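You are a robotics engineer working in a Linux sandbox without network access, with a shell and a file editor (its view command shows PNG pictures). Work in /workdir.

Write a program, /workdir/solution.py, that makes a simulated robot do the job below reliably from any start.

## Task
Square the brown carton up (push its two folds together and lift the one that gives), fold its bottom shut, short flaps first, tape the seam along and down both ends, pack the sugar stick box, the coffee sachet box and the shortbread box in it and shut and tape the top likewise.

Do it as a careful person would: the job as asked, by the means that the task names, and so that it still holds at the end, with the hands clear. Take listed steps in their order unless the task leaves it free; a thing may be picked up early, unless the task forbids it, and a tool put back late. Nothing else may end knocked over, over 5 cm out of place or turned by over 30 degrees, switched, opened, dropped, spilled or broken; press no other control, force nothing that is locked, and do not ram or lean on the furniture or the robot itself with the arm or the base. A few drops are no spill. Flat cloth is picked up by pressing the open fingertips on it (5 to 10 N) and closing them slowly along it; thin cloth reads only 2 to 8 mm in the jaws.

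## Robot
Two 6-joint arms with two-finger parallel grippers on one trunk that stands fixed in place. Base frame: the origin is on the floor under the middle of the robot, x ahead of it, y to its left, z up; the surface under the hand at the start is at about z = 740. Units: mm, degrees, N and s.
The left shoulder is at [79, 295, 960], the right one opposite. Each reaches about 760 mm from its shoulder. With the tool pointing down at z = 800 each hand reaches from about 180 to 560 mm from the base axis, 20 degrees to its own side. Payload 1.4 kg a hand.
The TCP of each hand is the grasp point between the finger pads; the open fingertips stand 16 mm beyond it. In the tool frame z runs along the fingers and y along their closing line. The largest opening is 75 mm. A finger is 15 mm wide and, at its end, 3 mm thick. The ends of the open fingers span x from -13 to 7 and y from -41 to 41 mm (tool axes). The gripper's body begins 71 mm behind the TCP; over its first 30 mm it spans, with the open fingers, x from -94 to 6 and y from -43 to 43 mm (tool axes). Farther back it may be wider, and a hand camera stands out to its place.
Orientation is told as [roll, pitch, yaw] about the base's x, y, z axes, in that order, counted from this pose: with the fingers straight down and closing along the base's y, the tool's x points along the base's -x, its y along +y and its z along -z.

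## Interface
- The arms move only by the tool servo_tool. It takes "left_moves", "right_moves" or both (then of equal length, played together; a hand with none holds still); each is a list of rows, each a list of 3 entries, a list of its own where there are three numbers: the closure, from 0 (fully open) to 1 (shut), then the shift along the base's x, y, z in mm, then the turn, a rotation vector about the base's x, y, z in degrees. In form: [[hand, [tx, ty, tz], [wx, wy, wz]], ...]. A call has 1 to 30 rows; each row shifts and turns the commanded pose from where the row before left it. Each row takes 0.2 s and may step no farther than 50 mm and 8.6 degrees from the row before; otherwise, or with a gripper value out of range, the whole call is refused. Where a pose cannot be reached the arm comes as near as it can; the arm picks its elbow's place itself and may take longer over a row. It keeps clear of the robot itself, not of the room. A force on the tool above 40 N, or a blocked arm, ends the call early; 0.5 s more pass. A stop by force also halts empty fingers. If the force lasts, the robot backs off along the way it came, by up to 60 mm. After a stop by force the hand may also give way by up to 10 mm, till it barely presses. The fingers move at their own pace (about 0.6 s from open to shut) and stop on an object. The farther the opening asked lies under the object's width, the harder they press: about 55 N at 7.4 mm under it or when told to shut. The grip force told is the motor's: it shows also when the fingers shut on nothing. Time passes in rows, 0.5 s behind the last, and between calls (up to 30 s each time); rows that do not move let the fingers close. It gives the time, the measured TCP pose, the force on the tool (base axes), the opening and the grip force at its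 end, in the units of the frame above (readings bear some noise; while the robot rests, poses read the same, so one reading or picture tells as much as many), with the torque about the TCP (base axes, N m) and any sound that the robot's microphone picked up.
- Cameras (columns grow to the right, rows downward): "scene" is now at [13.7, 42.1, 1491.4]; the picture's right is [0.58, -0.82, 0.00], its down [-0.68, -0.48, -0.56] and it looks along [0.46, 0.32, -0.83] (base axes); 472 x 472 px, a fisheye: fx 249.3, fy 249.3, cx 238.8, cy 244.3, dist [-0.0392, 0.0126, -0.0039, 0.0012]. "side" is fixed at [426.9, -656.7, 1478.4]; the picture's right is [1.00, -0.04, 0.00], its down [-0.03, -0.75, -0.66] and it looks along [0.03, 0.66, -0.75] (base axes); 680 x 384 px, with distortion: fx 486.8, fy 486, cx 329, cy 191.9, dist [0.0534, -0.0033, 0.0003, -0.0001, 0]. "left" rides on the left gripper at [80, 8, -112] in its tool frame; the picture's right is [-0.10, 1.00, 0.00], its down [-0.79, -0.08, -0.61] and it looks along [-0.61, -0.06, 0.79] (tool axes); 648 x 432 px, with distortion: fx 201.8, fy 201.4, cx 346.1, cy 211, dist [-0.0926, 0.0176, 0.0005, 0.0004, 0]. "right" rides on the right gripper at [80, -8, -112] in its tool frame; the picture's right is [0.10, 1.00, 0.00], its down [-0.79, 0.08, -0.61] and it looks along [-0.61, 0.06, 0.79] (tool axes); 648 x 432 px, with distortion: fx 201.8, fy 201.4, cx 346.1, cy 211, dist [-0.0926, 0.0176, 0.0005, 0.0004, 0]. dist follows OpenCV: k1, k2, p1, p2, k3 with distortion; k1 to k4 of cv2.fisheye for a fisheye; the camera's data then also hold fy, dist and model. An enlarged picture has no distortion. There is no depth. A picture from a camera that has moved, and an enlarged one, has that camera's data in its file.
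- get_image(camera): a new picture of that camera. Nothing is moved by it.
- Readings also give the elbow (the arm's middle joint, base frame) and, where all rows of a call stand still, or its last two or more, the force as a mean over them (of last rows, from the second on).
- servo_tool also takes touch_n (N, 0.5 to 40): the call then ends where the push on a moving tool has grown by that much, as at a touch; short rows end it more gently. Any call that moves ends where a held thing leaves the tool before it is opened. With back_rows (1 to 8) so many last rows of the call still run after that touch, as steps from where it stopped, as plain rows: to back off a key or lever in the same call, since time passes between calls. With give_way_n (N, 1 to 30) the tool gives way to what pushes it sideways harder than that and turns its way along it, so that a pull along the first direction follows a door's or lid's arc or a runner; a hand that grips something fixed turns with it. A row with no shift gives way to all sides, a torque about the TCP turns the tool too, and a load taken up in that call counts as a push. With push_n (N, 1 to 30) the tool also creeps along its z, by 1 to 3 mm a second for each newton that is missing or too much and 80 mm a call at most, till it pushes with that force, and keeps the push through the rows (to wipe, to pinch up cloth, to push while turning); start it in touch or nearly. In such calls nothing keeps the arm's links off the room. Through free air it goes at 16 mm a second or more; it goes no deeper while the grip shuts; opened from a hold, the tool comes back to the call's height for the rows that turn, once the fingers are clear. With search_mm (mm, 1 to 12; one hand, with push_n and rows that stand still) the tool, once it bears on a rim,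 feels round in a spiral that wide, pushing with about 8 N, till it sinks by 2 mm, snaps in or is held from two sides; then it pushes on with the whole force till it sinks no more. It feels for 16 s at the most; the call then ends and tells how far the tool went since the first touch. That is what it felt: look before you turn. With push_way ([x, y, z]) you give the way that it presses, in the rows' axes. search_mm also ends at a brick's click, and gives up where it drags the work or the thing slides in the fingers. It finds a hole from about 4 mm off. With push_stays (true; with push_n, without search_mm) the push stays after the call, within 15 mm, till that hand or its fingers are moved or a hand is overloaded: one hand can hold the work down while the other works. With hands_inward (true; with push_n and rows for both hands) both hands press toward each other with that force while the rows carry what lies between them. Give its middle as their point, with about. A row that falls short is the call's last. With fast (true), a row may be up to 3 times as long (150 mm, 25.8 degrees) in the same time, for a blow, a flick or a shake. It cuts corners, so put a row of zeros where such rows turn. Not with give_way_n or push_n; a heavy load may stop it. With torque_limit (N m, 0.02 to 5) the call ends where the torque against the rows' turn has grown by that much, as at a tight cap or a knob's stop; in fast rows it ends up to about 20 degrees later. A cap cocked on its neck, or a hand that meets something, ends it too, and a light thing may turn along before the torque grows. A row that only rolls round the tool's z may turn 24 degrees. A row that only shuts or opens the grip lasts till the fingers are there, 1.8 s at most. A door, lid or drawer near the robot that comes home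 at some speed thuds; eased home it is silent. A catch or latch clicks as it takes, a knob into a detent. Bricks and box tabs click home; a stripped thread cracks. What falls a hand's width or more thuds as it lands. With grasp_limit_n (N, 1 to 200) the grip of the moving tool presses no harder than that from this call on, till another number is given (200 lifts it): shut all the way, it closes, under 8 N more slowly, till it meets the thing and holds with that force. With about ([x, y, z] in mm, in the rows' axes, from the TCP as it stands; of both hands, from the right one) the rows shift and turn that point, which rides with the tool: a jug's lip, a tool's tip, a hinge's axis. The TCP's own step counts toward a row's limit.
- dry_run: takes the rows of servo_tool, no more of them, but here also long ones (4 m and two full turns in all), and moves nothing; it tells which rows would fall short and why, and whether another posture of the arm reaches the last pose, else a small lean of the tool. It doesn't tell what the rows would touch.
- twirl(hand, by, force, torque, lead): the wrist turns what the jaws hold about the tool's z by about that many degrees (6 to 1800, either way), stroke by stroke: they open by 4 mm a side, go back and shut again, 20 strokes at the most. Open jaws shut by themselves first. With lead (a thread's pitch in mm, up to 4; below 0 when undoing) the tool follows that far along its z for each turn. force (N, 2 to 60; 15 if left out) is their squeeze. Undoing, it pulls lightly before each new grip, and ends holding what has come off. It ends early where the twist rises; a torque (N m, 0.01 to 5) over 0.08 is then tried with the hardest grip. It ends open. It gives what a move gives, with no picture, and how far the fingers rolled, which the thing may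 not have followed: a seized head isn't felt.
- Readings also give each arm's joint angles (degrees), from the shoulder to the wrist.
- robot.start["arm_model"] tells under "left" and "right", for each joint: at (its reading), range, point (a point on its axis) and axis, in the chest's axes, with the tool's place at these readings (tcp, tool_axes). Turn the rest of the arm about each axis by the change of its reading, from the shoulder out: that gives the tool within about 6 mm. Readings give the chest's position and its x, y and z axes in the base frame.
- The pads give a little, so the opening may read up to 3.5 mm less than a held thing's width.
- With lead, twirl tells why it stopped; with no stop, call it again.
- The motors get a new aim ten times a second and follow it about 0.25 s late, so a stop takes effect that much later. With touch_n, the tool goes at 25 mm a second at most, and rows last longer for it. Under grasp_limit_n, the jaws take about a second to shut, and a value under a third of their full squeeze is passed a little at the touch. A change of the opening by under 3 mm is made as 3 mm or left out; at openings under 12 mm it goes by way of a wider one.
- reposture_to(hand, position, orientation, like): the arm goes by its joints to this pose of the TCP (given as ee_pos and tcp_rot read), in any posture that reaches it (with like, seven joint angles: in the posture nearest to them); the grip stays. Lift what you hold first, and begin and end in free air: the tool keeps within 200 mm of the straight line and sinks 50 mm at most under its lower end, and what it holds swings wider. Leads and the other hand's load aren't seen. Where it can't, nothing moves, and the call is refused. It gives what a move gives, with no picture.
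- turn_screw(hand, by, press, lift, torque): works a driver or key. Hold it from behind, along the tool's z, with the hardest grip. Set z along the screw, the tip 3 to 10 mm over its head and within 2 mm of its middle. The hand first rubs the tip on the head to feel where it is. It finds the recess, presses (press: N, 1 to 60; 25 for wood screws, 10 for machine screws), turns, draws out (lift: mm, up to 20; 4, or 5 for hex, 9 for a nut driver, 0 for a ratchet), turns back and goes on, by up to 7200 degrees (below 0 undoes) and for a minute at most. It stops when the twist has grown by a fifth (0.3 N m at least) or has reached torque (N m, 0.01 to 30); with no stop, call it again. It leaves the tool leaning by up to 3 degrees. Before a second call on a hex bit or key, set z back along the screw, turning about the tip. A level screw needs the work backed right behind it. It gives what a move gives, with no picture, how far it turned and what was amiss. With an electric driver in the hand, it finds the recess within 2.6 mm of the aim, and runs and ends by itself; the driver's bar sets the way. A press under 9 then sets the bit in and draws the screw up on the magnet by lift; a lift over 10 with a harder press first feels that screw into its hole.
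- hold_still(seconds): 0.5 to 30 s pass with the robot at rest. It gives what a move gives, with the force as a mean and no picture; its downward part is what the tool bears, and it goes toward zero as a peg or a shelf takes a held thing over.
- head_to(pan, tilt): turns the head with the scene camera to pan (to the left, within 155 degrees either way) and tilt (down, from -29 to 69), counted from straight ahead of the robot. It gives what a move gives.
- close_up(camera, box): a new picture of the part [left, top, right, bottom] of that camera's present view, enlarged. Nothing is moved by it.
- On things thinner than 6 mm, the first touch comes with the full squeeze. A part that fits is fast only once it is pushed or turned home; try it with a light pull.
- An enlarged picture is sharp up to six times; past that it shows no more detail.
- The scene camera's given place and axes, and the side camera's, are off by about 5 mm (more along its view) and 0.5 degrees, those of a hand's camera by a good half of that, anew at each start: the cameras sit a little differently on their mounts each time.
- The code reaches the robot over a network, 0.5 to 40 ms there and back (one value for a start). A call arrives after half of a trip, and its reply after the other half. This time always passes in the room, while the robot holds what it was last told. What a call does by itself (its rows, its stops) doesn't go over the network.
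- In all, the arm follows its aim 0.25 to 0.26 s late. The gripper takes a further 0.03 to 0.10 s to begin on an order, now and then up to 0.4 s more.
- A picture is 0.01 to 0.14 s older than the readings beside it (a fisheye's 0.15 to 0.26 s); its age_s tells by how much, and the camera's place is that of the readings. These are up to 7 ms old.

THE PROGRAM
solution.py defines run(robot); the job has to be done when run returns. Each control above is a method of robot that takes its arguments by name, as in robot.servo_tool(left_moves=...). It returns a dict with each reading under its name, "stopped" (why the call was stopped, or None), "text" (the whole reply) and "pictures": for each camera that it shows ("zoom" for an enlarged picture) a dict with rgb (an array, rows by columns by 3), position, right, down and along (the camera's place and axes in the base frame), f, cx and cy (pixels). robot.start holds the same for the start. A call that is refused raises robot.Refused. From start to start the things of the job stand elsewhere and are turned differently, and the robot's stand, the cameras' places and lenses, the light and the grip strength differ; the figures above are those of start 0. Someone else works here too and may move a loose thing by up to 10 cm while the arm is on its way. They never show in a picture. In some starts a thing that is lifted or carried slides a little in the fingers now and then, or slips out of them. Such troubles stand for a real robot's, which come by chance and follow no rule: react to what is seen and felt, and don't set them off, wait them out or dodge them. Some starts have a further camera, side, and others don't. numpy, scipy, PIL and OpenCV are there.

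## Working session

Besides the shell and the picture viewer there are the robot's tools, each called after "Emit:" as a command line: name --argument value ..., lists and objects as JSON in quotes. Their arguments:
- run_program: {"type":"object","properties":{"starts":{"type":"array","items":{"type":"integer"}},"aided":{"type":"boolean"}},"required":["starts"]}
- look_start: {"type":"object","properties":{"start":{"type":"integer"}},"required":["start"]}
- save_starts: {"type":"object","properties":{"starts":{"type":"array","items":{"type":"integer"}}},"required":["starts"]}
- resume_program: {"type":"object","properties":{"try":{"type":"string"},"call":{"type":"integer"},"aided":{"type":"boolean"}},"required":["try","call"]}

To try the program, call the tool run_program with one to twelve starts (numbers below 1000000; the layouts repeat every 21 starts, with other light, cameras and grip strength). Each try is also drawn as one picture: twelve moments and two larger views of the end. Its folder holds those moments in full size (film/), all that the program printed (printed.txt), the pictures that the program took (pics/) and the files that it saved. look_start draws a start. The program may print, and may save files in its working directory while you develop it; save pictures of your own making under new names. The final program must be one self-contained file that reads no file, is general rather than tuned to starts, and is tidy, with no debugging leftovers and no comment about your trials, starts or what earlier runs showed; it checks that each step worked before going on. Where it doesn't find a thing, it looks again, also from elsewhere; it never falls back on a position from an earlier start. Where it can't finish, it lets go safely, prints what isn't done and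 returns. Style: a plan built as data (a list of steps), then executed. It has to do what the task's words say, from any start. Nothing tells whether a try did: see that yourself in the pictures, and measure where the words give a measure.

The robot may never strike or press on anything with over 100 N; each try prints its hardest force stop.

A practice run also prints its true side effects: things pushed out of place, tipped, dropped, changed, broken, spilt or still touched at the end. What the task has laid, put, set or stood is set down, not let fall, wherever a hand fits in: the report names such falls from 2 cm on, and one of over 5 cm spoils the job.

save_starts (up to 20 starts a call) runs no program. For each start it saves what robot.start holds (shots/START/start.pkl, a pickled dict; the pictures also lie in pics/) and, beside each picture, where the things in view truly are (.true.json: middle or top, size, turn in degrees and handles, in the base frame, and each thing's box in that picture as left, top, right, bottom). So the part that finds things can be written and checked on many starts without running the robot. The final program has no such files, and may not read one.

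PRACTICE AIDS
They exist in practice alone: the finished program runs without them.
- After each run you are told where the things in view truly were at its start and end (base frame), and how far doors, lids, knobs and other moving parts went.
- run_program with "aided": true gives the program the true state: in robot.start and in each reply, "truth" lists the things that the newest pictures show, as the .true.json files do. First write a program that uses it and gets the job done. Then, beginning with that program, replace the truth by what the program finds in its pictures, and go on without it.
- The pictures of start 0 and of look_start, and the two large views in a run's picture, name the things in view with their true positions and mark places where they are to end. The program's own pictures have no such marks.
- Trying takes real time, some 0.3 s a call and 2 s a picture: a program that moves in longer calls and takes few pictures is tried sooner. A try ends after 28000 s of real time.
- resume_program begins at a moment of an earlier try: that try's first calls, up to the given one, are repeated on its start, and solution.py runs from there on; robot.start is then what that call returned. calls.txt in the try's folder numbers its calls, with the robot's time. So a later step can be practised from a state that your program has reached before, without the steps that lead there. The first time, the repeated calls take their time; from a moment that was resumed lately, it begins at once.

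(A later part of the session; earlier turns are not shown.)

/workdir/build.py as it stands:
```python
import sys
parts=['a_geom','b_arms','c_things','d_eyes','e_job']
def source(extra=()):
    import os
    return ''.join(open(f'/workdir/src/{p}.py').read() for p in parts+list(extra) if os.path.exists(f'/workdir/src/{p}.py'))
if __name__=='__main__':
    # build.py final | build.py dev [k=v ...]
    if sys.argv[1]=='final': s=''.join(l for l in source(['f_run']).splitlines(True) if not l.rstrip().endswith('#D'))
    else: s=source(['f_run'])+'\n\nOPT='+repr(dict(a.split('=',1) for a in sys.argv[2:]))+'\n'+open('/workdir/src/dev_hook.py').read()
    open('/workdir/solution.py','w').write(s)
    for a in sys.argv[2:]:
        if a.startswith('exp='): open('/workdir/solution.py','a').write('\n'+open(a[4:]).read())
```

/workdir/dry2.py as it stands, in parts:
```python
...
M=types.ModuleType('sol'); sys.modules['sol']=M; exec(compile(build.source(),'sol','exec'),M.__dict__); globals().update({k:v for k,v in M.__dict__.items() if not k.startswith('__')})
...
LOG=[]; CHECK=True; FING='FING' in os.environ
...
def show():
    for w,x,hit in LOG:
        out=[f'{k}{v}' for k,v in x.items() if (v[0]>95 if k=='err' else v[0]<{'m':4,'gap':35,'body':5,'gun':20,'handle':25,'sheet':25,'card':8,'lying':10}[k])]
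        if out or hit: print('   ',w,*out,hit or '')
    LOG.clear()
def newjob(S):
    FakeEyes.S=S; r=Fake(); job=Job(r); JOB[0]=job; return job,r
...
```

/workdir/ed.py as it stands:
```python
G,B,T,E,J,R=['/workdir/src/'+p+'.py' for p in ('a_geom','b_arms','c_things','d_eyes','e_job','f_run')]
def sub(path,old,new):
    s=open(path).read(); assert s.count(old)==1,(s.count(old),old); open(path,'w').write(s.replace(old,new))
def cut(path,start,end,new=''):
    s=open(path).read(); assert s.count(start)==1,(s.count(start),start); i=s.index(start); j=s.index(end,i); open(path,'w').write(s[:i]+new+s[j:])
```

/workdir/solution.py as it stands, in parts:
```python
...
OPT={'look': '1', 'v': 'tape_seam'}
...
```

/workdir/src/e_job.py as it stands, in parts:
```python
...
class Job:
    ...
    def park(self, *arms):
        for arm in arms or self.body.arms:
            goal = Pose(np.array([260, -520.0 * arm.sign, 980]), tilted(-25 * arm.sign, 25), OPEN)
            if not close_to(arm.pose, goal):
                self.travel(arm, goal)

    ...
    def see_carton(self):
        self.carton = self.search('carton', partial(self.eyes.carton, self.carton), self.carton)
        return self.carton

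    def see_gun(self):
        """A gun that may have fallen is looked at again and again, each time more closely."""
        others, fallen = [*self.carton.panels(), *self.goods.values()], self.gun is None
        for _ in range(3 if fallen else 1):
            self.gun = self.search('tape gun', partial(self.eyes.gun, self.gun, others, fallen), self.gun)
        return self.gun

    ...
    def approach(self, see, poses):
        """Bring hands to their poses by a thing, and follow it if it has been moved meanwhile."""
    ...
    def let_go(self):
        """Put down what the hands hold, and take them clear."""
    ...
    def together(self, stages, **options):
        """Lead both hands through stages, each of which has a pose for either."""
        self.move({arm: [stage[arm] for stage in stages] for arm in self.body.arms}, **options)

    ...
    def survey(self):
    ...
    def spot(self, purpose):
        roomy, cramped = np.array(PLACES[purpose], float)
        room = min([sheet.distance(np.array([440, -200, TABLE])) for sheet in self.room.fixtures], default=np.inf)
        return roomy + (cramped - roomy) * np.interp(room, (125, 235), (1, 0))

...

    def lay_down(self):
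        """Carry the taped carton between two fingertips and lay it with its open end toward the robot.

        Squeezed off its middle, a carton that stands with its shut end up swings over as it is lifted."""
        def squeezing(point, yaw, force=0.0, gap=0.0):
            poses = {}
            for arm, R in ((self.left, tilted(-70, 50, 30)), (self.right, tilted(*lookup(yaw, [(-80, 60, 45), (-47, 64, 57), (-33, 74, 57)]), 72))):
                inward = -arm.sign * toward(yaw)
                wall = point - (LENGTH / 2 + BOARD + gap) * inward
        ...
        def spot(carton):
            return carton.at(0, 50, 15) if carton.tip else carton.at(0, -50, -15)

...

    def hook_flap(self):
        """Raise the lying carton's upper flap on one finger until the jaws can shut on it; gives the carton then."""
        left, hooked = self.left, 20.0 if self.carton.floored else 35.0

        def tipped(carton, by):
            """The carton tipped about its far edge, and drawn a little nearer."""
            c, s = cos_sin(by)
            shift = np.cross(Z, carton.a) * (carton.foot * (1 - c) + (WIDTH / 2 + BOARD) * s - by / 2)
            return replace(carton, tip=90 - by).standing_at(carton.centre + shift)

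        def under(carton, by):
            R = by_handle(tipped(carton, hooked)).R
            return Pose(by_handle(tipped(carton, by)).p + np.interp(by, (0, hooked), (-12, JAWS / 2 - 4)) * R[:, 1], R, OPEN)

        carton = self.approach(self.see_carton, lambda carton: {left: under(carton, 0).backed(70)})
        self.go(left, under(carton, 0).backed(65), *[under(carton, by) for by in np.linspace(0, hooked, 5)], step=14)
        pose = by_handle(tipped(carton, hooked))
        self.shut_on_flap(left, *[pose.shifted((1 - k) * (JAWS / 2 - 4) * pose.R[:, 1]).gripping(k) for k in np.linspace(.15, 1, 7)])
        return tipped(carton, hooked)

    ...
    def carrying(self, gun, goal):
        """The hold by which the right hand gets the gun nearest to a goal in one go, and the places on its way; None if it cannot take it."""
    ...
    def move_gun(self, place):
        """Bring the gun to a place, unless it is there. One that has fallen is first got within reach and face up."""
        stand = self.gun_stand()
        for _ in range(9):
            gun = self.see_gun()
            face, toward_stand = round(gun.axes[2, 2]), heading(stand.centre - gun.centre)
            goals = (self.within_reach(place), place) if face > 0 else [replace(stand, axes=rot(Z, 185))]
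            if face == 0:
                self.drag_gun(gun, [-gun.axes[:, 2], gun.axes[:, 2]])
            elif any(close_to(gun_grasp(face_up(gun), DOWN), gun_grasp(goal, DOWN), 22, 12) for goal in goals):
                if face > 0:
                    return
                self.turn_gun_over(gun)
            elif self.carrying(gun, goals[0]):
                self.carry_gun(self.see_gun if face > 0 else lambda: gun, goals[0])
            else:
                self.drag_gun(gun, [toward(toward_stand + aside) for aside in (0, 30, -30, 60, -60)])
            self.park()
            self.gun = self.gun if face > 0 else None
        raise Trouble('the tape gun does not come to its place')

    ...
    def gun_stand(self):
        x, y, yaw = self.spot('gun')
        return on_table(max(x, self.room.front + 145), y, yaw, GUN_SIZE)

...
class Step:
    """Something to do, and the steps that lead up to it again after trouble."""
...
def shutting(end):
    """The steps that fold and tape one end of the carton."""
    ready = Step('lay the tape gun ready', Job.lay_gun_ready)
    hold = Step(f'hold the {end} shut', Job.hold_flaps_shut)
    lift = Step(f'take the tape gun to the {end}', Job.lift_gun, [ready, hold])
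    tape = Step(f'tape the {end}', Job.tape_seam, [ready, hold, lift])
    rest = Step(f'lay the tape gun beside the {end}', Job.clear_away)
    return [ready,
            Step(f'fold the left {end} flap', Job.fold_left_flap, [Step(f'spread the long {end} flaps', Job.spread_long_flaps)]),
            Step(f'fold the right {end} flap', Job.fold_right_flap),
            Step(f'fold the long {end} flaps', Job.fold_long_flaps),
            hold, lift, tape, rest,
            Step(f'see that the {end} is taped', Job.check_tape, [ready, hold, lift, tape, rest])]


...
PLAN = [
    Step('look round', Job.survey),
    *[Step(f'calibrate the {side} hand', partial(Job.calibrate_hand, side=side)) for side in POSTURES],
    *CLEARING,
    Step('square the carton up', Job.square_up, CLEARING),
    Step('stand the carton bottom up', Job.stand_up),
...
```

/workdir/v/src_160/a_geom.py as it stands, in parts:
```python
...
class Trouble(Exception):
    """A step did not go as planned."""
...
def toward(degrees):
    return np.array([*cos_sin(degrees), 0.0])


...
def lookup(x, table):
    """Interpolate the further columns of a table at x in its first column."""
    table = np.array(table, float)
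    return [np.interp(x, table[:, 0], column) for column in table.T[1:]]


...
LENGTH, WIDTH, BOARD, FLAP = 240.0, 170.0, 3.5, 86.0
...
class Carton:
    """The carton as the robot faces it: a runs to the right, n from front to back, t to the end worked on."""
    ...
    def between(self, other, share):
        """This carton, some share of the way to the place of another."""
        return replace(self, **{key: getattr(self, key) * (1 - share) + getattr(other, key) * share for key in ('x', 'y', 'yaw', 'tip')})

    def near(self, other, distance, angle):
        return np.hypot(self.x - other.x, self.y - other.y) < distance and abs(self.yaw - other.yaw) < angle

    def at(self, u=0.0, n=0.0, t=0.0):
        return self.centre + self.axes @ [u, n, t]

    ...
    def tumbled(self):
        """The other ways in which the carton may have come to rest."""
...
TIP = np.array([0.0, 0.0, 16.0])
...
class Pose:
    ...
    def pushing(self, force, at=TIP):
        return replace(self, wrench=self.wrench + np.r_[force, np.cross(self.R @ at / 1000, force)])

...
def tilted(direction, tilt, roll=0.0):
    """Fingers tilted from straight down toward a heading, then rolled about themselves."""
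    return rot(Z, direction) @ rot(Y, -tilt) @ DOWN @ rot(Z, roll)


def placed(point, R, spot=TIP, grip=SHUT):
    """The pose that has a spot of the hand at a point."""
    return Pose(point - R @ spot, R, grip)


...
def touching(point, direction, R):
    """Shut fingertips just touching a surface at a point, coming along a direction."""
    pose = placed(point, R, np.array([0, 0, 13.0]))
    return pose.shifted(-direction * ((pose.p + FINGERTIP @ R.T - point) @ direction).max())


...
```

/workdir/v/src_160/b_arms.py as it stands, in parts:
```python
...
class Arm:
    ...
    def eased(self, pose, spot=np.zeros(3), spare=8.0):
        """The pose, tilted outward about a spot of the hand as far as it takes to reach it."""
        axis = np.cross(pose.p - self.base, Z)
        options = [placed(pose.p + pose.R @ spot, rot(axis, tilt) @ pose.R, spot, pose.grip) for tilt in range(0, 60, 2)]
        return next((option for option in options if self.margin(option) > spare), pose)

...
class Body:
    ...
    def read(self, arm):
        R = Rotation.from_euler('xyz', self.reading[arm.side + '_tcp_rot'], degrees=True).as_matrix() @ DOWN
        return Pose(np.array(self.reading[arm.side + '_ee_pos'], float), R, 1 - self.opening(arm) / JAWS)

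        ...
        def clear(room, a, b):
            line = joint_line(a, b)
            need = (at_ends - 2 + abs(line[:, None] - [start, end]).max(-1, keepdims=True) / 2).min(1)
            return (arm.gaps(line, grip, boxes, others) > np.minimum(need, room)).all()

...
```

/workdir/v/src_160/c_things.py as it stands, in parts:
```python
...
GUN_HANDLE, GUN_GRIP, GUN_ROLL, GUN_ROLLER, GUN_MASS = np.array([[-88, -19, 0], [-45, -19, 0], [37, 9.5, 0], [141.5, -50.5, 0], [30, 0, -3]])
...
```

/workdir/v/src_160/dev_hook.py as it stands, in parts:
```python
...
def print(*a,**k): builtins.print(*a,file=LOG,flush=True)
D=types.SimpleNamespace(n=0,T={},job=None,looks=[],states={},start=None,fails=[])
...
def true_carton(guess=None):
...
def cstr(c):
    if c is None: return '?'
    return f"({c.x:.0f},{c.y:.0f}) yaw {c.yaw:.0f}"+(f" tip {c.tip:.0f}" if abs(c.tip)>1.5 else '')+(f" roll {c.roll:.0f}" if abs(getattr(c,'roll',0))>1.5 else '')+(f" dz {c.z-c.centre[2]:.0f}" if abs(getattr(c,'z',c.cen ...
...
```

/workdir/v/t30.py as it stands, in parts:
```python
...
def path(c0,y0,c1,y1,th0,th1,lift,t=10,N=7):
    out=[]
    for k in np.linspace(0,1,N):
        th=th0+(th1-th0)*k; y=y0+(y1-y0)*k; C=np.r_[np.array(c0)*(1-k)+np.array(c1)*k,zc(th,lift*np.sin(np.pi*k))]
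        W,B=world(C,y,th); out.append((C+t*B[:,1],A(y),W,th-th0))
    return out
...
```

View /workdir/v/a.png

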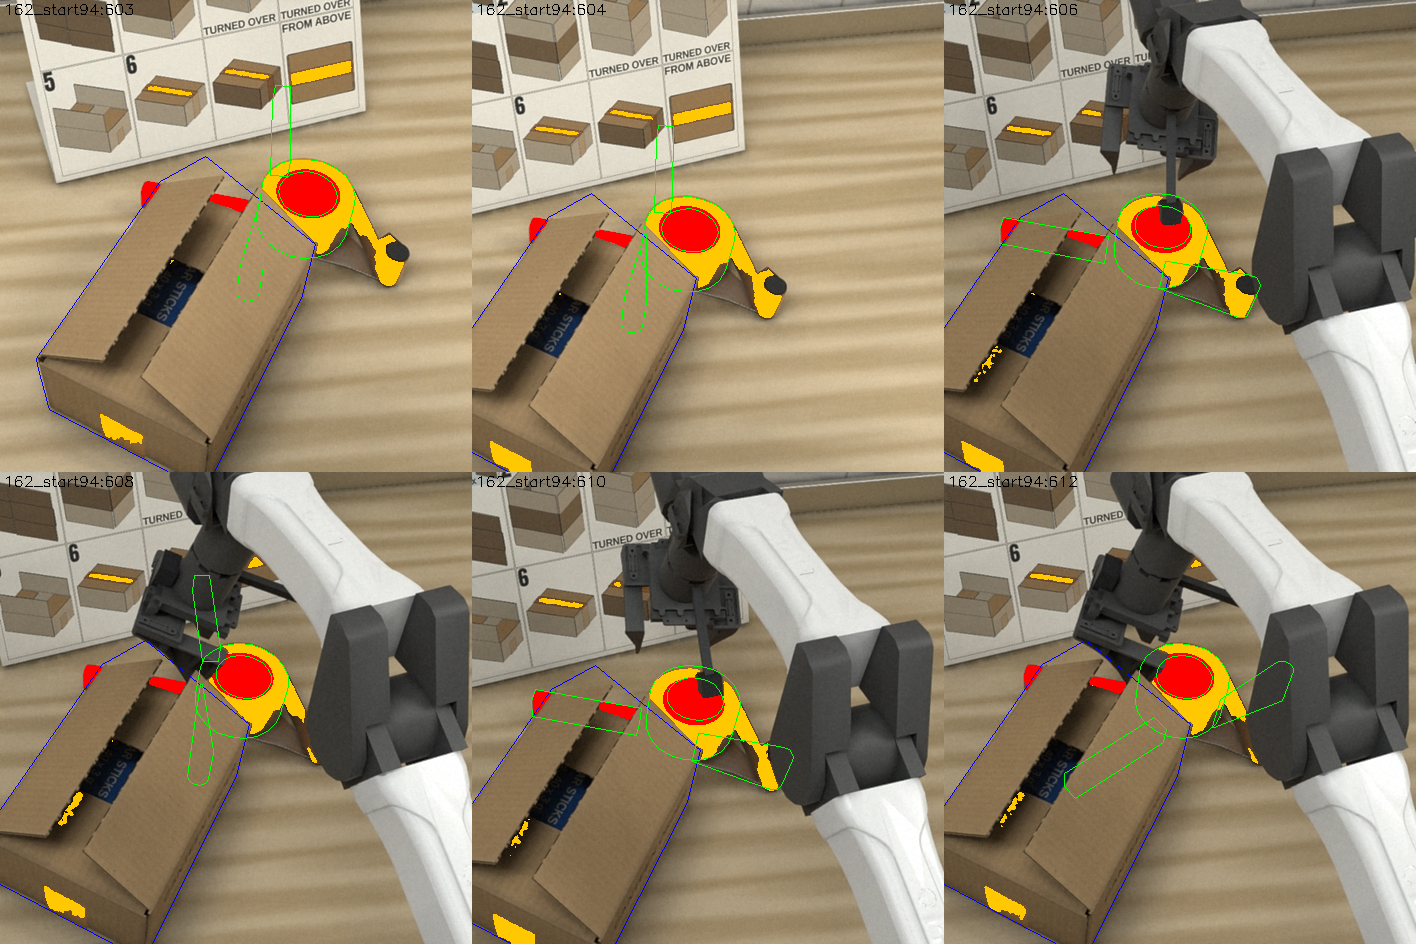

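```bash
cd /workdir && sed -n 1,135p src/a_geom.py | sed -n 1,30p; sed -n '/^class Carton/,$p' src/a_geom.py; cat src/c_things.py; cat v/inject.py
```

```text
"""Square a flat carton up, tape its bottom, pack three boxes in it and tape its top."""
import re
from collections import Counter
from collections.abc import Callable
from contextlib import suppress
from dataclasses import dataclass, field, replace
from functools import cache, cached_property, partial
from itertools import product

import cv2
import numpy as np
from scipy.linalg import block_diag
from scipy.optimize import least_squares, minimize
from scipy.spatial.transform import Rotation

X, Y, Z = np.eye(3)
TABLE = 740.0


class Trouble(Exception):
    """A step did not go as planned."""


class Slipped(Trouble):
    """A held thing left the fingers."""


# ---------------------------------------------------------------- geometry

def cos_sin(degrees):
class Carton:
    """The carton as the robot faces it: a runs to the right, n from front to back, t to the end worked on."""
    x: float
    y: float
    yaw: float
    tip: float = 0.0
    corner: float = 90.0
    floored: bool = False
    flaps: dict = field(default_factory=lambda: dict.fromkeys(SIDES, 0.0))
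    taped: bool = False

    @property
    def a(self):
        return toward(self.yaw)

    @cached_property
    def axes(self):
        return rot(self.a, self.tip) @ rot(Z, self.yaw)

    @property
    def n(self):
        return self.axes[:, 1]

    @property
    def t(self):
        return self.axes[:, 2]

    @property
    def foot(self):
        """How far the carton reaches from its middle toward its other end."""
        return LONG_HINGE + (BOARD / 2 if self.floored else FLAP)

    @cached_property
    def centre(self):
        c, s = cos_sin(self.tip)
        half = WIDTH / 2 * cos_sin(self.corner)[1] + BOARD
        return np.array([self.x, self.y, TABLE + self.foot * abs(c) + half * abs(s)])

    def standing_at(self, point):
        return replace(self, x=point[0], y=point[1])

    def between(self, other, share):
        """This carton, some share of the way to the place of another."""
        return replace(self, **{key: getattr(self, key) * (1 - share) + getattr(other, key) * share for key in ('x', 'y', 'yaw', 'tip')})

    def near(self, other, distance, angle):
        return np.hypot(self.x - other.x, self.y - other.y) < distance and abs(self.yaw - other.yaw) < angle

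    def at(self, u=0.0, n=0.0, t=0.0):
        return self.centre + self.axes @ [u, n, t]

    def on_top(self, u=0.0, n=0.0, above=0.0):
        return self.at(u, n, LONG_HINGE + BOARD / 2 + above)

    def tumbled(self):
        """The other ways in which the carton may have come to rest."""
        if self.taped and not self.floored:
            return [Carton(self.x, self.y, self.yaw, 90, floored=True)]
        if self.corner < 30 or any(self.flaps.values()):
            return []
        bottom_up = Carton(self.x, self.y, self.yaw, flaps=dict.fromkeys(SIDES, 90.0), taped=True)
        return [replace(self, tip=90 - self.tip)] + [bottom_up] * (self.floored and self.tip == 90)

    def flap(self, side, end=1):
        a, n, t = self.axes.T
        c, s = cos_sin(self.corner)
        across, sign = a * c + n * s, 1 if side in ('right', 'back') else -1
        if side in ('left', 'right'):
            hinge, inward = sign * LENGTH / 2 * a + end * SHORT_HINGE * t, sign * (n * c - a * s)
        else:
            hinge, inward = sign * WIDTH / 2 * across + end * LONG_HINGE * t, -sign * n
        return Flap(self.centre + hinge - inward * BOARD / 2, end * t, inward)

    def panels(self):
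        boxes = []
        for side in SIDES:
            span, half = (WIDTH, SHORT_HINGE) if side in ('left', 'right') else (LENGTH, LONG_HINGE)
            top = self.flap(side)
            hinge = np.cross(top.up, top.inward)
            parts = [(top, 0, -2 * half, span), (top, self.flaps[side], FLAP, span - 6),
                     (self.flap(side, -1), 90 * self.floored, FLAP, span - 6)]
            for flap, angle, reach, breadth in parts:
                along, out = flap.along(angle), flap.outward(angle)
                boxes.append(Box(flap.hinge + along * reach / 2, np.array([hinge, along, out]).T,
                                 np.array([breadth, abs(reach), BOARD])))
        return boxes


# ---------------------------------------------------------------- the hands

DOWN = np.diag([-1.0, 1.0, -1.0])
TIP = np.array([0.0, 0.0, 16.0])
OPEN, PARTED, HALF, SHUT = 0.0, 0.33, 0.5, 1.0
JAWS = 75.0


@dataclass
class Pose:
    """Where a hand is to be, how far shut, and the force and torque it is to exert there."""
    p: np.ndarray
    R: np.ndarray
    grip: float = SHUT
    wrench: np.ndarray = field(default_factory=lambda: np.zeros(6))

    def shifted(self, by):
        return replace(self, p=self.p + by)

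    def moved(self, twist):
        return replace(self, p=self.p + twist[:3], R=turned(twist[3:]) @ self.R)

    def backed(self, by):
        return self.shifted(-by * self.R[:, 2])

    def gripping(self, grip):
        return replace(self, grip=grip)

    def pushing(self, force, at=TIP):
        return replace(self, wrench=self.wrench + np.r_[force, np.cross(self.R @ at / 1000, force)])

    def relaxed(self):
        return replace(self, wrench=np.zeros(6))


def pointing(z, x):
    z = unit(z)
    x = unit(x - z * (x @ z))
    return np.c_[x, np.cross(z, x), z]


def tilted(direction, tilt, roll=0.0):
    """Fingers tilted from straight down toward a heading, then rolled about themselves."""
    return rot(Z, direction) @ rot(Y, -tilt) @ DOWN @ rot(Z, roll)


def placed(point, R, spot=TIP, grip=SHUT):
    """The pose that has a spot of the hand at a point."""
    return Pose(point - R @ spot, R, grip)


def finger_outline(lengths):
    share = (16 - np.array(lengths, float)) / 81
    return np.array([[x, y, 16 - 81 * k] for k in share for x in (-8 - 86 * k, 7 - k) for y in (-3 - 6 * k, 3 + 6 * k)])


FINGERS = finger_outline(np.linspace(16, -40, 29))
FINGERTIP = finger_outline([16, 10])


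def touching(point, direction, R):
    """Shut fingertips just touching a surface at a point, coming along a direction."""
    pose = placed(point, R, np.array([0, 0, 13.0]))
    return pose.shifted(-direction * ((pose.p + FINGERTIP @ R.T - point) @ direction).max())


def pinching(flap, angle, offset, slant, radius=62):
    """Jaws astride a flap, offset along its hinge and slanted along it (a vector as long as the angle)."""
    c, s = cos_sin(np.linalg.norm(slant))
    along, way = flap.along(angle), unit(slant)
    return Pose(flap.hinge + radius * along + offset, pointing(way * s - along * c, -way * c - along * s))


def pressing(flap, angle, radius, offset, R, force=0.0, gap=0.0, grip=SHUT):
    """Fingers on the outside of a flap; the force is that which it would take near the flap's rim."""
    along, out = flap.along(angle), flap.outward(angle)
    pose = placed(flap.hinge + radius * along + offset, R, TIP, grip)
    outline = FINGERS + np.sign(FINGERS) * Y * JAWS * (1 - grip) / 2
    points = pose.p + outline @ R.T - flap.hinge
    heights = np.where(points @ along < FLAP, points @ out, np.inf)
    first = heights.argmin()
    return pose.shifted(out * (1 + gap - heights[first])).pushing(-out * force * 72 / (points[first] @ along), outline[first])


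# ---------------------------------------------------------------- the goods and the tape gun

GOODS = {'sugar stick box': (125, 52, 36), 'coffee sachet box': (115, 54, 40), 'shortbread box': (135, 50, 34)}
GOODS_WEIGHT = 2.2
GUN_SIZE = np.array([307, 125, 58.0])
GUN_HANDLE, GUN_GRIP, GUN_ROLL, GUN_ROLLER, GUN_MASS = np.array([[-88, -19, 0], [-45, -19, 0], [37, 9.5, 0], [141.5, -50.5, 0], [30, 0, -3]])
GUN_WEIGHT, ROLL_RADIUS, ROLLER_RADIUS = 4.0, 53.0, 12.0
GUN_BALLS = np.array([(37 + 26 * c, 9.5 + 26 * s, 0, 32) for c, s in map(cos_sin, range(0, 360, 60))]
                     + [(u, -19, 0, 17) for u in (-138, -108, -78)] + [(130, -40, 0, 28), (100, -30, 0, 30)])
FROM_BEHIND = rot(Y, -47) @ DOWN
FROM_AHEAD = rot(Y, -15) @ pointing(-Z, X)
GUN_HOLDS = FROM_BEHIND, rot(Y, -20) @ DOWN, FROM_AHEAD, rot(Y, 18) @ pointing(-Z, X)


def on_table(x, y, yaw, size):
    return Box(np.array([x, y, TABLE + size[2] / 2]), rot(Z, yaw), np.array(size, float))


def easel(x, y, yaw, depth=0):
    """The instruction sheet, which leans back from the middle of its lower edge, with some depth of its stand."""
    axes, size = rot(Z, yaw) @ rot(Y, -60), np.array([297, 420, depth])
    return Box(np.array([x, y, TABLE]) + axes @ (size * [.5, 0, -.5]), axes, size)


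def place_of(box):
    return [*box.centre[:2], heading(box.axes[:, 0])]


def resting_gun(bank, x, y, yaw, spin=0.0):
    """The gun with its roll at a place: face up (bank 0), face down (180), or on edge (90) and spun about the roll."""
    axes = rot(Z, yaw) @ rot(X, bank) @ rot(Z, spin)
    return Box(np.array([x, y, TABLE + (ROLL_RADIUS if bank == 90 else GUN_SIZE[2] / 2)]) - axes @ GUN_ROLL, axes, GUN_SIZE)


def drum(middle, radius, faces=(-24, 28)):
    return np.array([middle + [radius * c, radius * s, w] for c, s in map(cos_sin, range(0, 360, 18)) for w in faces])


GUN_PARTS = [drum(GUN_ROLL, ROLL_RADIUS), np.r_[drum(GUN_ROLLER, ROLLER_RADIUS), drum(np.array([48, -42, 0]), 1)],
             Box(GUN_HANDLE, np.eye(3), np.array([130, 20, 28])).points()]
GUN_FACE = [drum(GUN_ROLL, 33, [28])]
GUN_BACK = [drum(GUN_ROLL, 33, [-24]), np.array([(u, v, -28) for u, v in ((-37, 17), (59, 27), (138, -41), (131, -51), (-37, -40))])]


def gun_outline(centre, axes, eye=None):
    """The roll, the tape from it round the roller, and the handle; seen from a place, also the roll's core and the plate, if it shows."""
    side = [] if eye is None else GUN_FACE if (eye - centre) @ axes[:, 2] > 0 else GUN_BACK
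    return [centre + part @ axes.T for part in GUN_PARTS + side]


def face_up(gun, turn=0.0):
    """The gun as it would lie face up with its grip where it is, turned about that. Face down, the plate bars the usual grip."""
    axes, grip = rot(Z, heading(gun.axes[:, 0]) + turn), GUN_GRIP if gun.axes[2, 2] > 0 else GUN_HANDLE
    return Box(gun.centre + gun.axes @ grip - axes @ GUN_GRIP, axes, gun.size)


def gun_grasp(gun, hold):
    return Pose(gun.centre + gun.axes @ GUN_GRIP, gun.axes @ hold)


def gun_room(gun, boxes):
    """How far the gun keeps from some boxes."""
    balls = gun.centre + GUN_BALLS[:, :3] @ gun.axes.T
    return min((box.distance(balls) - GUN_BALLS[:, 3]).min() for box in boxes)


def in_hand(points, hold):
    """Points of the gun in the axes of the hand that holds it."""
    return (points - GUN_GRIP) @ hold


def hanging(draw, lean):
    """The gun's axes, roller down, with its handle leaning toward the way it is drawn."""
    c, s = cos_sin(lean)
    u, v = -Z * c - draw * s, Z * s - draw * c
    return np.c_[u, v, np.cross(u, v)]
# dev only: open the jaws at a random moment of a carry
_mv=Body.move; D.dropped=set(); D.rng=None
def mv(s,paths,**k):
    f=sys._getframe(1); names=[]
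    while f: names.append(f.f_code.co_name); f=f.f_back
    job=D.job
    if D.rng is None:
        D.rng=np.random.default_rng(int(abs(s.robot.start['left_ee_pos'][0])*10)+int(OPT.get('seed',0))); D.where={e:D.rng.choice(['lift_gun','rest_gun','rest_gun']) for e in (False,True)}; D.box=D.rng.choice(list(GOODS))
    arm=list(paths)[0]; path=list(paths[arm]); key=None
    if 'travel' in names and len(arm.load) and 'let_go' not in names and len(path)>3:
        if arm is s.right and 'gun' in OPT['what'] and D.where[job.carton.floored] in names and len(path)>9:
            key=job.carton.floored; u=D.rng.uniform(.45,1); i=int((u if 'lift_gun' in names else 1-u)*(len(path)-1))
        if arm is s.left and 'box' in OPT['what'] and 'put_in' in names and job.box_in_hand[0]==D.box:
            key='box'; i=int(D.rng.uniform(.15,1)*(len(path)-1))
    if key is None or key in D.dropped: return _mv(s,paths,**k)
    D.dropped.add(key); g=.5 if arm is s.right else .1
    tail=(path[i+1:]+[path[-1]]*3)[:3]
    try: _mv(s,{arm:path[:i+1]+[p.gripping(g) for p in tail]},**k)
    except Slipped: pass
    for _ in range(2):
        try: _mv(s,{arm:[arm.pose.relaxed().gripping(SHUT)]})
        except Trouble: pass
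    s.resync(arm,SHUT); job.eyes.look(WHOLE_TABLE.points()); t=D.T['red tape gun' if arm is s.right else D.box]
    print('DROP',D.n,[n for n in names if n in('lift_gun','rest_gun','put_in')],t['name'],'at',path[i].p.round(),'->',np.array(t['centre']).round(),t['yaw'],'tilt',t['tilt'],'fresh',fresh(t['name']),'jaws',s.opening(arm),'carton',cstr(true_carton(job.carton)))
    if s.opening(arm)<12: raise Slipped('injected')
    raise Trouble('injected, still held')
Body.move=mv
```

```bash
cd /workdir && python3 - <<'E'
from ed import *
cut(J,"    def lay_down(self):","    def hook_flap(self):",'''    def shift_carton(self, spot, destination):
        """Carry the carton between two fingertips, which squeeze its ends on either side of a spot."""
        def squeezing(point, yaw, force=0.0, gap=0.0):
            poses = {}
            for arm, R in ((self.left, tilted(-70, 50, 30)), (self.right, tilted(*lookup(yaw, [(-80, 60, 45), (-47, 64, 57), (-33, 74, 57)]), 72))):
                inward = -arm.sign * toward(yaw)
                wall = point - (LENGTH / 2 + BOARD + gap) * inward
                poses[arm] = touching(wall, inward, arm.eased(placed(wall, R), TIP).R).pushing(force * (inward + Z / 15))
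            return poses

        carton = self.approach(self.see_carton, lambda carton: squeezing(spot(carton), carton.yaw, 0, 40))
        goal = destination(carton)
        start, end, away = spot(carton), spot(goal), np.cross(Z, goal.a)
        # share of the way, and how far above and short of the straight line
        stages = [(0, 20, 0), (1, 20, 0)] if carton.tip == goal.tip else [(0, 53, -5), (.3, 73, 3), (1, 62, 35), (1, 47, 25)]
        self.together([squeezing(start, carton.yaw, 0, 4), squeezing(start, carton.yaw, 10)], step=8)
        self.together([squeezing(start + (end - start) * share + above * Z - short * away, carton.between(goal, share).yaw, 10)
                       for share, above, short in stages + [(1, -3, 0)]], step=6)
        self.together([squeezing(end, goal.yaw), squeezing(end + 10 * Z, goal.yaw, 0, 40)], step=8)
        self.carton = goal
        self.park()

    def lay_down(self):
        """Lay the taped carton with its open end toward the robot. Squeezed off its middle, it swings over as it is lifted."""
        place = self.place('lying')
        for _ in range(3):
            carton = self.see_carton()
            if carton.near(place, 40, 10) if carton.tip else not carton.flaps['back']:
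                return
            self.shift_carton(lambda carton: carton.at(0, 50, 15) if carton.tip else carton.at(0, -50, -15),
                              lambda carton: (carton.tumbled()[0] if carton.flaps['back'] else carton).between(place, 1))
        raise Trouble('the carton does not come to lie in its place')

    def bring_back(self):
        """Return a carton that has been knocked aside to where it is taped."""
        place = self.place('taping')
        for _ in range(3):
            if self.see_carton().near(place, 30, 8):
                return
            self.shift_carton(lambda carton: carton.at(t=20), lambda carton: carton.between(place, 1))
        raise Trouble('the carton does not come to its place')

''')
sub(J,"""    hold = Step(f'hold the {end} shut', Job.hold_flaps_shut)
    lift = Step(f'take the tape gun to the {end}', Job.lift_gun, [ready, hold])
    tape = Step(f'tape the {end}', Job.tape_seam, [ready, hold, lift])
""","""    back = Step('bring the carton back into place', Job.bring_back)
    hold = Step(f'hold the {end} shut', Job.hold_flaps_shut, [back])
    lift = Step(f'take the tape gun to the {end}', Job.lift_gun, [ready, back, hold])
    tape = Step(f'tape the {end}', Job.tape_seam, [ready, back, hold, lift])
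""")
sub(J,"Job.check_tape, [ready, hold, lift, tape, rest])]","Job.check_tape, [ready, back, hold, lift, tape, rest])]")
sub(J,'''        """Bring the gun to a place, unless it is there. One that has fallen is first got within reach and face up."""
        stand = self.gun_stand()
        for _ in range(9):
            gun = self.see_gun()
''','''        """Bring the gun to a place, unless it is there. One that has fallen is first got away from the carton, within reach and face up."""
        stand, fallen = self.gun_stand(), self.gun is None
        for _ in range(10):
            gun = self.see_gun()
            screened = fallen and np.linalg.norm((gun.centre + gun.axes @ GUN_ROLL - self.carton.centre)[:2]) < 250
''')
sub(J,"            elif self.carrying(gun, goals[0]):","            elif not screened and self.carrying(gun, goals[0]):")
E
cat dry3.py; sed -n 1,200p dry2.py
```

```text
"""compact per-step worst values: dry3.py START dx dy dyaw"""
import dry2
from dry2 import *
M.print=lambda *a,**k:None
def run(S,first=3):
    job,r=newjob(S); out={}
    for i,st in enumerate(M.PLAN):
        if i in(1,2): continue
        try: st.action(job)
        except Trouble as e: print(S,st.name,'TROUBLE',e); return
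        W={}
        for w,x,hit in LOG:
            for k,v in x.items():
                if k!='err' and v[0]<{'m':4,'gap':20,'body':5,'gun':15,'handle':20,'sheet':18,'card':8,'lying':10}[k] and v<W.get(k,((999,),))[0]: W[k]=(v,w.split('<')[-1])
        LOG.clear()
        if W: print(' ',i,st.name[:22],*[f'{k}{v}@{w}'.replace("'",'').replace(' ','') for k,(v,w) in W.items()])
if __name__=='__main__':
    for a in [a for a in sys.argv if '=' in a]: sys.argv.remove(a); k,v=a.split('='); M.PLACES[k][1]=eval(v); print(a,end=' ')
    for S in sys.argv[1:]: print('==',S); run(int(S))
"""offline run of the plan with a fake robot and perfect eyes"""
import sys,json,glob,types,warnings; sys.path.insert(0,'/workdir'); warnings.simplefilter('ignore')
import build,numpy as np
from scipy.spatial import cKDTree
import geo
M=types.ModuleType('sol'); sys.modules['sol']=M; exec(compile(build.source(),'sol','exec'),M.__dict__); globals().update({k:v for k,v in M.__dict__.items() if not k.startswith('__')})
np.set_printoptions(precision=1,suppress=True,linewidth=200)
EDGE=dict(enumerate([(250,735),(260,520),(200,600),(245,530),(295,440),(330,530),(240,600),(210,620),(340,470),(205,500),(265,550),(225,520),(300,520),(205,600),(340,540),(270,500),(270,500),(200,520),(230,600),(215,600),(270,460)]))
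SHEET=dict(enumerate([(752,-93,7),(731,-120,8),(725,-31,2),(801,-100,0),(773,-264,0),(854,-290,-2),(750,2,12),(702,-40,-10),(763,-284,8),(771,-163,2),(695,-166,6),(736,-113,-8),(795,-100,0),(681,-148,1),(851,-219,12),(771,-132,3),(665,-91,4),(561,-203,-6),(749,-178,2),(707,-278,0),(768,-215,10)]))
GUNS={4: (555, -651, 9), 7: (581, -503, -1), 8: (499, -632, 16), 6: (523, -457, 17), 9: (558, -596, 20), 1: (602, -469, 18), 3: (549, -466, 10), 5: (632, -603, 9), 12: (549, -466, 10), 11: (540, -490, 9), 10: (459, -502, -10), 14: (624, -615, 37), 13: (449, -516, 10), 15: (613, -579, -1), 16: (453, -605, 5), 17: (528, -543, 3), 18: (619, -524, 4), 19: (474, -510, 14), 20: (537, -660, -12), 0: (614, -422, 4), 2: (427, -492, 31)}
def truth(s):
    T={}
    for f in glob.glob(f'/workdir/shots/{s}/pics/*.true.json'):
        for t in json.load(open(f))['things']: T[t['name']]=t
    return T
def flat_truth(T):
    if 'brown carton left wall' in T and 'brown carton right wall' in T:
        l,r=[np.array(T['brown carton '+k+' wall']['centre']) for k in ('left','right')]; c=(l+r)/2
        return Carton(c[0],c[1],heading(r-l),90.,2.)
    for side,u in (('front',-85),('left',-120),('right',120),('back',85)):
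        for end,t in (('bottom',-92),('top',92)):
            k=f'brown carton {side} {end} flap'
            if k in T:
                yaw=wrapped(heading(T[k]['axis'])+90,180)-90; c=np.array(T[k]['centre'])-u*toward(yaw)-t*toward(yaw+90); return Carton(c[0],c[1],yaw,90.,2.)
class FakeEyes:
    S=1
    def __init__(s,body): s.T=truth(s.S)
    def room(s): return types.SimpleNamespace(front=EDGE[s.S][0],left=EDGE[s.S][1],fixtures=[easel(*SHEET[s.S],170)])
    def carton(s,g,any):
        if g: return g
        return flat_truth(s.T)
    def goods(s,g,c,any): return {k:g[k] or on_table(*s.T[k]['centre'][:2],s.T[k]['yaw'],GOODS[k]) for k in g}
    def gun(s,g,any): return g or on_table(*GUNS[s.S],GUN_SIZE)
    def bare_top(s,c): return 0
    def bare_end(s,c,a): return 0
    def shows_inside(s,c,n): return n not in JOB[0].goods
    def roller(s,h,p,a,c): return p,a
    def __getattr__(s,n): return lambda *a,**k: True
RealEyes=M.Eyes; M.Eyes=FakeEyes
def gap(L,R):
    A=geo.hand('left',L.p,L.R,75*(1-L.grip)); B=geo.hand('right',R.p,R.R,75*(1-R.grip)); fat=lambda k:16 if k in('wrist','fore') else 0
    if np.linalg.norm(L.p-R.p)>520: return (99,)
    return min((round(cKDTree(P).query(Q)[0].min()-fat(k)-fat(m)),k,m) for k,P in A.items() for m,Q in B.items())
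class Fake:
    class Refused(Exception): pass
    def __init__(s):
        s.t=0; s.start={'text':'','stopped':None,'pictures':{}}
        for h,p in (('left',[330,220,1000]),('right',[270,-60,960])): s.start.update({h+'_joint angles':[0]*7,h+'_ee_pos':p,h+'_tcp_rot':[0,0,0],h+'_grip_width':75})
    def servo_tool(s,**k):
        s.t+=.5+.2*max(len(k.get(h+'_moves',[])) for h in ('left','right')); return dict(s.start,text='heard: rip, snap')
    def hold_still(s,seconds): s.t+=seconds; return s.start
    def reposture_to(s,**k): return s.start
import os
LOG=[]; CHECK=True; FING='FING' in os.environ
_move=Body.move
def line():
    f=sys._getframe(2); out=[]
    while f:
        if f.f_code.co_filename=='sol' and f.f_code.co_name not in('go','move','travel'): out.append(f'{f.f_code.co_name}:{f.f_lineno}')
        f=f.f_back
    return '<'.join(out[:2])
def move(s,paths,**k):
    job=JOB[0]; where=line(); cur={a:a.pose for a in s.arms}; aim={a:a.aim for a in s.arms}; worst={'m':(99,),'gap':(99,),'body':(99,),'err':(0,),'gun':(99,),'handle':(99,),'sheet':(99,),'card':(99,),'lying':(99,)}; hit={}
    for i in range(max(map(len,paths.values()))):
        for a,p in paths.items():
            q=p[min(i,len(p)-1)]; m=a.margin(q); worst['m']=min(worst['m'],(round(m),a.side,i,'q%d'%np.argmin(np.minimum(a.joints(q)-JOINT_LOW,JOINT_HIGH-a.joints(q)))))
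            pass
            prev=aim[a]; cur[a]=q; aim[a]=a.command(q); worst['err']=max(worst['err'],(round(np.linalg.norm(aim[a].p-q.p)),a.side))
            mid=Pose((prev.p+aim[a].p)/2,turned(turn_between(prev.R,aim[a].R)/2)@prev.R)
            worst['m']=min(worst['m'],(round(a.margin(aim[a])),a.side,i,'cmd'),(round(a.margin(mid)),a.side,i,'mid'))
            worst['body']=min(worst['body'],(round(min(geo.body(a.side,x.p,x.R) for x in (q,aim[a]))),a.side))
            if job.room:
                B=a.balls(a.nearest(q),q.grip); worst['sheet']=min(worst['sheet'],(round((job.room.fixtures[0].distance(B[:,:3])-B[:,3]).min()),a.side))
                if job.gun and 'gun' not in where: worst['lying']=min(worst['lying'],(round((cKDTree(job.gun.centre+GUN_BALLS[:,:3]@job.gun.axes.T).query(B[:,:3])[0]-30-B[:,3]).min()),a.side),(round(min(b.distance(np.concatenate(gun_outline(job.gun.centre,job.gun.axes))).min() for b in job.carton.panels())),'carton'))
                if job.carton: worst['card']=min(worst['card'],(round(min(job.room.fixtures[0].distance(b.points()).min() for b in job.carton.panels())),))
            if CHECK and job.carton and not (s.opening(a)<6 and q.grip==1 and s.holding.get(a)):
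                Hn=geo.hand(a.side,q.p,q.R,75*(1-q.grip))
                for j,b in enumerate(job.carton.panels()):
                    for nm,P in Hn.items():
                        d=b.distance(P).min()
                        if nm[0]=='f' and nm!='fore':
                            if FING and d<2: key=f'{a.side[0]}F/{SIDES[j//3][0]}{"Wud"[j%3]}'; hit[key]=min(hit.get(key,99),round(d))
                        elif d<5: key=f'{a.side[0]}{nm}/{SIDES[j//3][0]}{"Wud"[j%3]}'; hit[key]=min(hit.get(key,99),round(d))
        if CHECK:
            worst['gap']=min(worst['gap'],gap(aim[s.left],aim[s.right]))
            if len(s.right.load):
                G=s.right.load; P=cur[s.right].p+G[:,:3]@cur[s.right].R.T; L=cur[s.left]
                worst['gun']=min(worst['gun'],(round((cKDTree(np.concatenate(list(geo.hand('left',L.p,L.R,75*(1-L.grip)).values()))).query(P)[0]-G[:,3]).min()),))
                pl=s.left.chain(s.left.joints(L))[2]; Q=np.r_[np.linspace(pl[1],pl[2],15),np.linspace(pl[2],pl[3],15)]
                worst['handle']=min(worst['handle'],(round((cKDTree(Q).query(P)[0]-G[:,3]).min()-36),))
    LOG.append((where,worst,hit)); _move(s,paths,**k)
REAL=(Body.measured,Body.opening); Body.move=move; Body.holding={}
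Body.measured=lambda s,a:a.pose.relaxed() if a.pose else Pose(np.array(s.reading[a.side+'_ee_pos'],float),DOWN,0)
def opening(s,a):
    f=sys._getframe(1).f_code.co_name
    return {'shut_on_flap':2.8,'take_gun':21.8,'take_box':50,'bend':2.8,'idle':2.8 if a.aim and a.aim.grip==1 else 75}.get(f,75)
Body.opening=opening
JOB=[None]
Body.resync=lambda s,a,g,f=Body.resync: f(s,a,g) if a.pose is None else None
_drag=Job.drag_nearer
def drag(job,name):
    P=[]; go=job.go
    def spy(arm,*p,**k): P.append(p[0].p+p[0].R@TIP); go(arm,*p,**k)
    job.go=spy; _drag(job,name); job.go=go; b=job.goods[name]; d=(P[-1]-P[0])*[1,1,0]; e=(P[0]-b.centre)*[1,1,0]; r=np.linalg.norm(e)
    w=np.exp(-np.linalg.norm(d)/60); e2=unit(unit(e)*w+unit(d)*(1-w)); c=P[-1]-e2*r
    job.goods[name]=on_table(c[0],c[1],heading(e2),b.size); print('    drag',name,b.centre[:2],'->',c[:2])
Job.drag_nearer=drag
_put=Job.put_box
def put(job,name,place,lean): print('    carry',name,job.box_in_hand[1].centre[:2],'->',place.centre[:2],round(heading(place.axes[:,0]))); _put(job,name,place,lean)
Job.put_box=put
def show():
    for w,x,hit in LOG:
        out=[f'{k}{v}' for k,v in x.items() if (v[0]>95 if k=='err' else v[0]<{'m':4,'gap':35,'body':5,'gun':20,'handle':25,'sheet':25,'card':8,'lying':10}[k])]
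        if out or hit: print('   ',w,*out,hit or '')
    LOG.clear()
def newjob(S):
    FakeEyes.S=S; r=Fake(); job=Job(r); JOB[0]=job; return job,r
def run(S,upto=99,quiet=False):
    job,r=newjob(S)
    for st in M.PLAN[:upto]:
        name=st.name
        try: st.action(job)
        except Trouble as e: show(); print(S,name,'TROUBLE',e); return
        show()
        if not quiet: print(S,name,'t=%.0f'%r.t)
if __name__=='__main__':
    for S in sys.argv[2:]: run(int(S),int(sys.argv[1]),len(sys.argv)>3)
```

```bash
cd /workdir && sed -i 's/def gun(s,g,any)/def gun(s,g,*a)/' dry2.py && cat > v/bb.py <<'E'
import dry2
from dry2 import *
M.print=lambda *a,**k:None
for S in (0,17):
  for floored in (False,True):
    for d in ((-45,30,0),(40,40,10),(30,-50,-12),(-40,-40,12)):
        job,r=newjob(S); job.survey(); p=job.place('taping'); job.gun=job.gun_stand(); job.goods={}
        job.carton=Carton(p.x+d[0],p.y+d[1],p.yaw+d[2],floored=floored,flaps=dict(left=88.,right=88.,front=53.,back=53.)); LOG.clear()
        print(S,floored,d)
        try: job.bring_back()
        except Trouble as e: print('  TROUBLE',e)
        show()
E
timeout 550 python3 -c "import sys; sys.path.insert(0,'/workdir'); exec(open('v/bb.py').read())" 2>&1 | sed 's/shift_carton/sc/g;s/together/tg/g' | cut -c1-170
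```

```text
0 False (-45, 30, 0)
    tg:1308<sc:1717 {'lrail/bu': -1}
    tg:1308<sc:1719 {'lrail/bu': 0}
0 False (40, 40, 10)
    approach:1277<sc:1711 m(2, 'right', 21, 'q2') 
0 False (30, -50, -12)
    tg:1308<sc:1717 {'rrail/rW': 1, 'rrail/ru': 1, 'rrail/fu': -1}
    tg:1308<sc:1719 {'rrail/rW': 1, 'rrail/ru': -2, 'rrail/fu': -2}
0 False (-40, -40, 12)
0 True (-45, 30, 0)
    tg:1308<sc:1717 {'lrail/bu': -1}
    tg:1308<sc:1719 {'lrail/bu': 0}
0 True (40, 40, 10)
    approach:1277<sc:1711 m(-2, 'right', 24, 'q2') 
0 True (30, -50, -12)
    tg:1308<sc:1717 {'rrail/rW': 1, 'rrail/ru': 1, 'rrail/fu': -1}
    tg:1308<sc:1719 {'rrail/rW': 1, 'rrail/ru': -2, 'rrail/fu': -2}
0 True (-40, -40, 12)
17 False (-45, 30, 0)
    tg:1308<sc:1717 {'lrail/bu': 5}
17 False (40, 40, 10)
    approach:1277<sc:1711 card(4,) 
    approach:1277<sc:1711 card(4,) 
    tg:1308<sc:1716 card(4,) 
    tg:1308<sc:1717 card(4,) 
    tg:1308<sc:1719 card(4,) 
17 False (30, -50, -12)
    tg:1308<sc:1717 {'rrail/fu': -1, 'rrail/rW': 0, 'rrail/ru': -1}
    tg:1308<sc:1719 {'rrail/rW': 3, 'rrail/ru': 1, 'rrail/fu': 1}
17 False (-40, -40, 12)
17 True (-45, 30, 0)
    tg:1308<sc:1717 {'lrail/bu': 5}
17 True (40, 40, 10)
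    approach:1277<sc:1711 card(2,) 
    approach:1277<sc:1711 sheet(5, 'right') card(2,) 
    tg:1308<sc:1716 card(2,) 
    tg:1308<sc:1717 card(2,) 
    tg:1308<sc:1719 card(2,) 
17 True (30, -50, -12)
    tg:1308<sc:1717 {'rrail/fu': -1, 'rrail/rW': 0, 'rrail/ru': -1}
    tg:1308<sc:1719 {'rrail/rW': 3, 'rrail/ru': 1, 'rrail/fu': 1}
17 True (-40, -40, 12)
```

```bash
cd /workdir && sed -i 's/self.shift_carton(lambda carton: carton.at(t=20)/self.shift_carton(lambda carton: carton.at(t=10)/' src/e_job.py && cat > v/knock.py <<'E'
# dev only: displace the carton before the gun is lifted
_lg=Job.lift_gun; D.kn=list(eval(OPT['d']))
def lg(job):
    if not D.kn: return _lg(job)
    job.let_go(); p=job.place('taping')
    while D.kn:
        d=D.kn.pop(0)
        job.shift_carton(lambda c:c.at(t=10),lambda c:replace(c,x=p.x+d[0],y=p.y+d[1],yaw=p.yaw+d[2])); job.see_carton(); print('knocked',d,cstr(true_carton(job.carton)))
        if D.kn: job.bring_back(); print('  back',cstr(true_carton(job.carton)))
    raise Trouble('injected')
for st in PLAN:
    if st.action is _lg: st.action=lg
E
grep -h "^12 \|^26 " runs/164_start105/log.txt runs/164_start122/log.txt; python3 build.py dev resume=164_start105 exp=v/knock.py 'd=((-45,30,0),(40,40,10),(30,-50,-12),(-40,-40,12))' upto=17
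```

```text
12 #281 t=546 hold the bottom shut: (432,-88) yaw -36 l90 r90 f90 b90  
26 #559 t=1075 hold the top shut: (439,-84) yaw -36 l90 r90 f90 b90  
12 #252 t=494 hold the bottom shut: (368,-169) yaw -54 l90 r90 f90 b90  
26 #531 t=1030 hold the top shut: (375,-168) yaw -52 l91 r90 f90 b90  
```

Emit:
resume_program --try "164_start105" --call 281 --aided true

```text
start 105: the program ran to its end; ended at 1052 s after 210 calls; force stops 0; side effects: none; picture: runs/165_start105/film.png
truly, at the start (base frame, mm): brown carton middle [418.0, -45.0, 742.0], turned -94.0 degrees; sugar stick box middle [376.0, 278.0, 758.0], turned -68.0 degrees; brown carton inside top [373.0, -42.0, 828.0], turned -94.0 degrees; coffee sachet box middle [395.0, 153.0, 760.0], turned -14.0 degrees; shortbread box middle [524.0, 367.0, 757.0], turned -8.0 degrees; brown carton front bottom flap middle [324.0, -39.0, 742.0], turned to 0.0 degrees (shut 90.0, open 0.0); brown carton left bottom flap middle [330.0, -4.0, 749.0], turned to 0.0 degrees (shut 90.0, open 0.0); brown carton back bottom flap middle [313.0, -208.0, 752.0], turned to 0.0 degrees (shut 90.0, open 0.0); brown carton left wall middle [420.0, -10.0, 749.0], turned to 2.0 degrees (shut 90.0, open 0.0); brown carton back wall middle [407.0, -214.0, 752.0], turned to 178.0 degrees (shut 90.0, open 0.0); brown carton right bottom flap middle [315.0, -244.0, 745.0], turned to -0.0 degrees (shut 90.0, open 0.0); brown carton right wall middle [405.0, -249.0, 745.0], turned to 2.0 degrees (shut 90.0, open 0.0); brown carton front top flap middle [511.0, -51.0, 742.0], turned to 0.0 degrees (shut 90.0, open 0.0); brown carton left top flap middle [510.0, -15.0, 749.0], turned to 0.0 degrees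 (shut 90.0, open 0.0); brown carton back top flap middle [500.0, -220.0, 752.0], turned to 0.0 degrees (shut 90.0, open 0.0); brown carton right top flap middle [494.0, -255.0, 745.0], turned to -0.0 degrees (shut 90.0, open 0.0)
truly, at the end (base frame, mm): brown carton middle [394.0, -159.0, 876.0], turned -32.0 degrees; sugar stick box middle [376.0, 278.0, 758.0], turned -68.0 degrees; brown carton inside top [440.0, -86.0, 921.0], turned -32.0 degrees; coffee sachet box middle [461.0, 177.0, 760.0], turned -45.0 degrees; shortbread box middle [524.0, 367.0, 757.0], turned -8.0 degrees; red tape gun middle [458.0, -420.0, 769.0], turned 55.0 degrees; brown carton front bottom flap middle [417.0, -123.0, 927.0], turned to 90.2 degrees (shut 90.0, open 0.0); brown carton front top flap middle [395.0, -158.0, 783.0], turned to 1.2 degrees (shut 90.0, open 0.0)
truly, parts that move: brown carton front bottom flap turns from 90 (shut) to 0 (open) degrees: 0 at the start, -0.4 to 90.3 on the way, 90.2 at the end; brown carton left bottom flap turns from 90 (shut) to 0 (open) degrees: 0 at the start, 0 to 144.6 on the way, 90 at the end; brown carton back bottom flap turns from 90 (shut) to 0 (open) degrees: 0 at the start, -3.1 to 90.3 on the way, 90.2 at the end; brown carton left wall turns from 90 (shut) to 0 (open) degrees: 2 at the start, 2 to 135 on the way, 89.6 at the end; brown carton back wall turns from 90 (shut) to 0 (open) degrees: 178 at the start, 45 to 178 on the way, 90.4 at the end; brown carton right bottom flap turns from 90 (shut) to 0 (open) degrees: -0 at the start, -0 to 100 on the way, 90 at the end; brown carton right wall turns from 90 (shut) to 0 (open) degrees: 2 at the start, 2 to 135 on the way, 89.6 at the end; brown carton front top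 flap turns from 90 (shut) to 0 (open) degrees: 0 at the start, 0 to 3.7 on the way, 1.2 at the end
2 troubles | 16 #490 t=1052 see that the bottom is taped: (440, | stops 1
```

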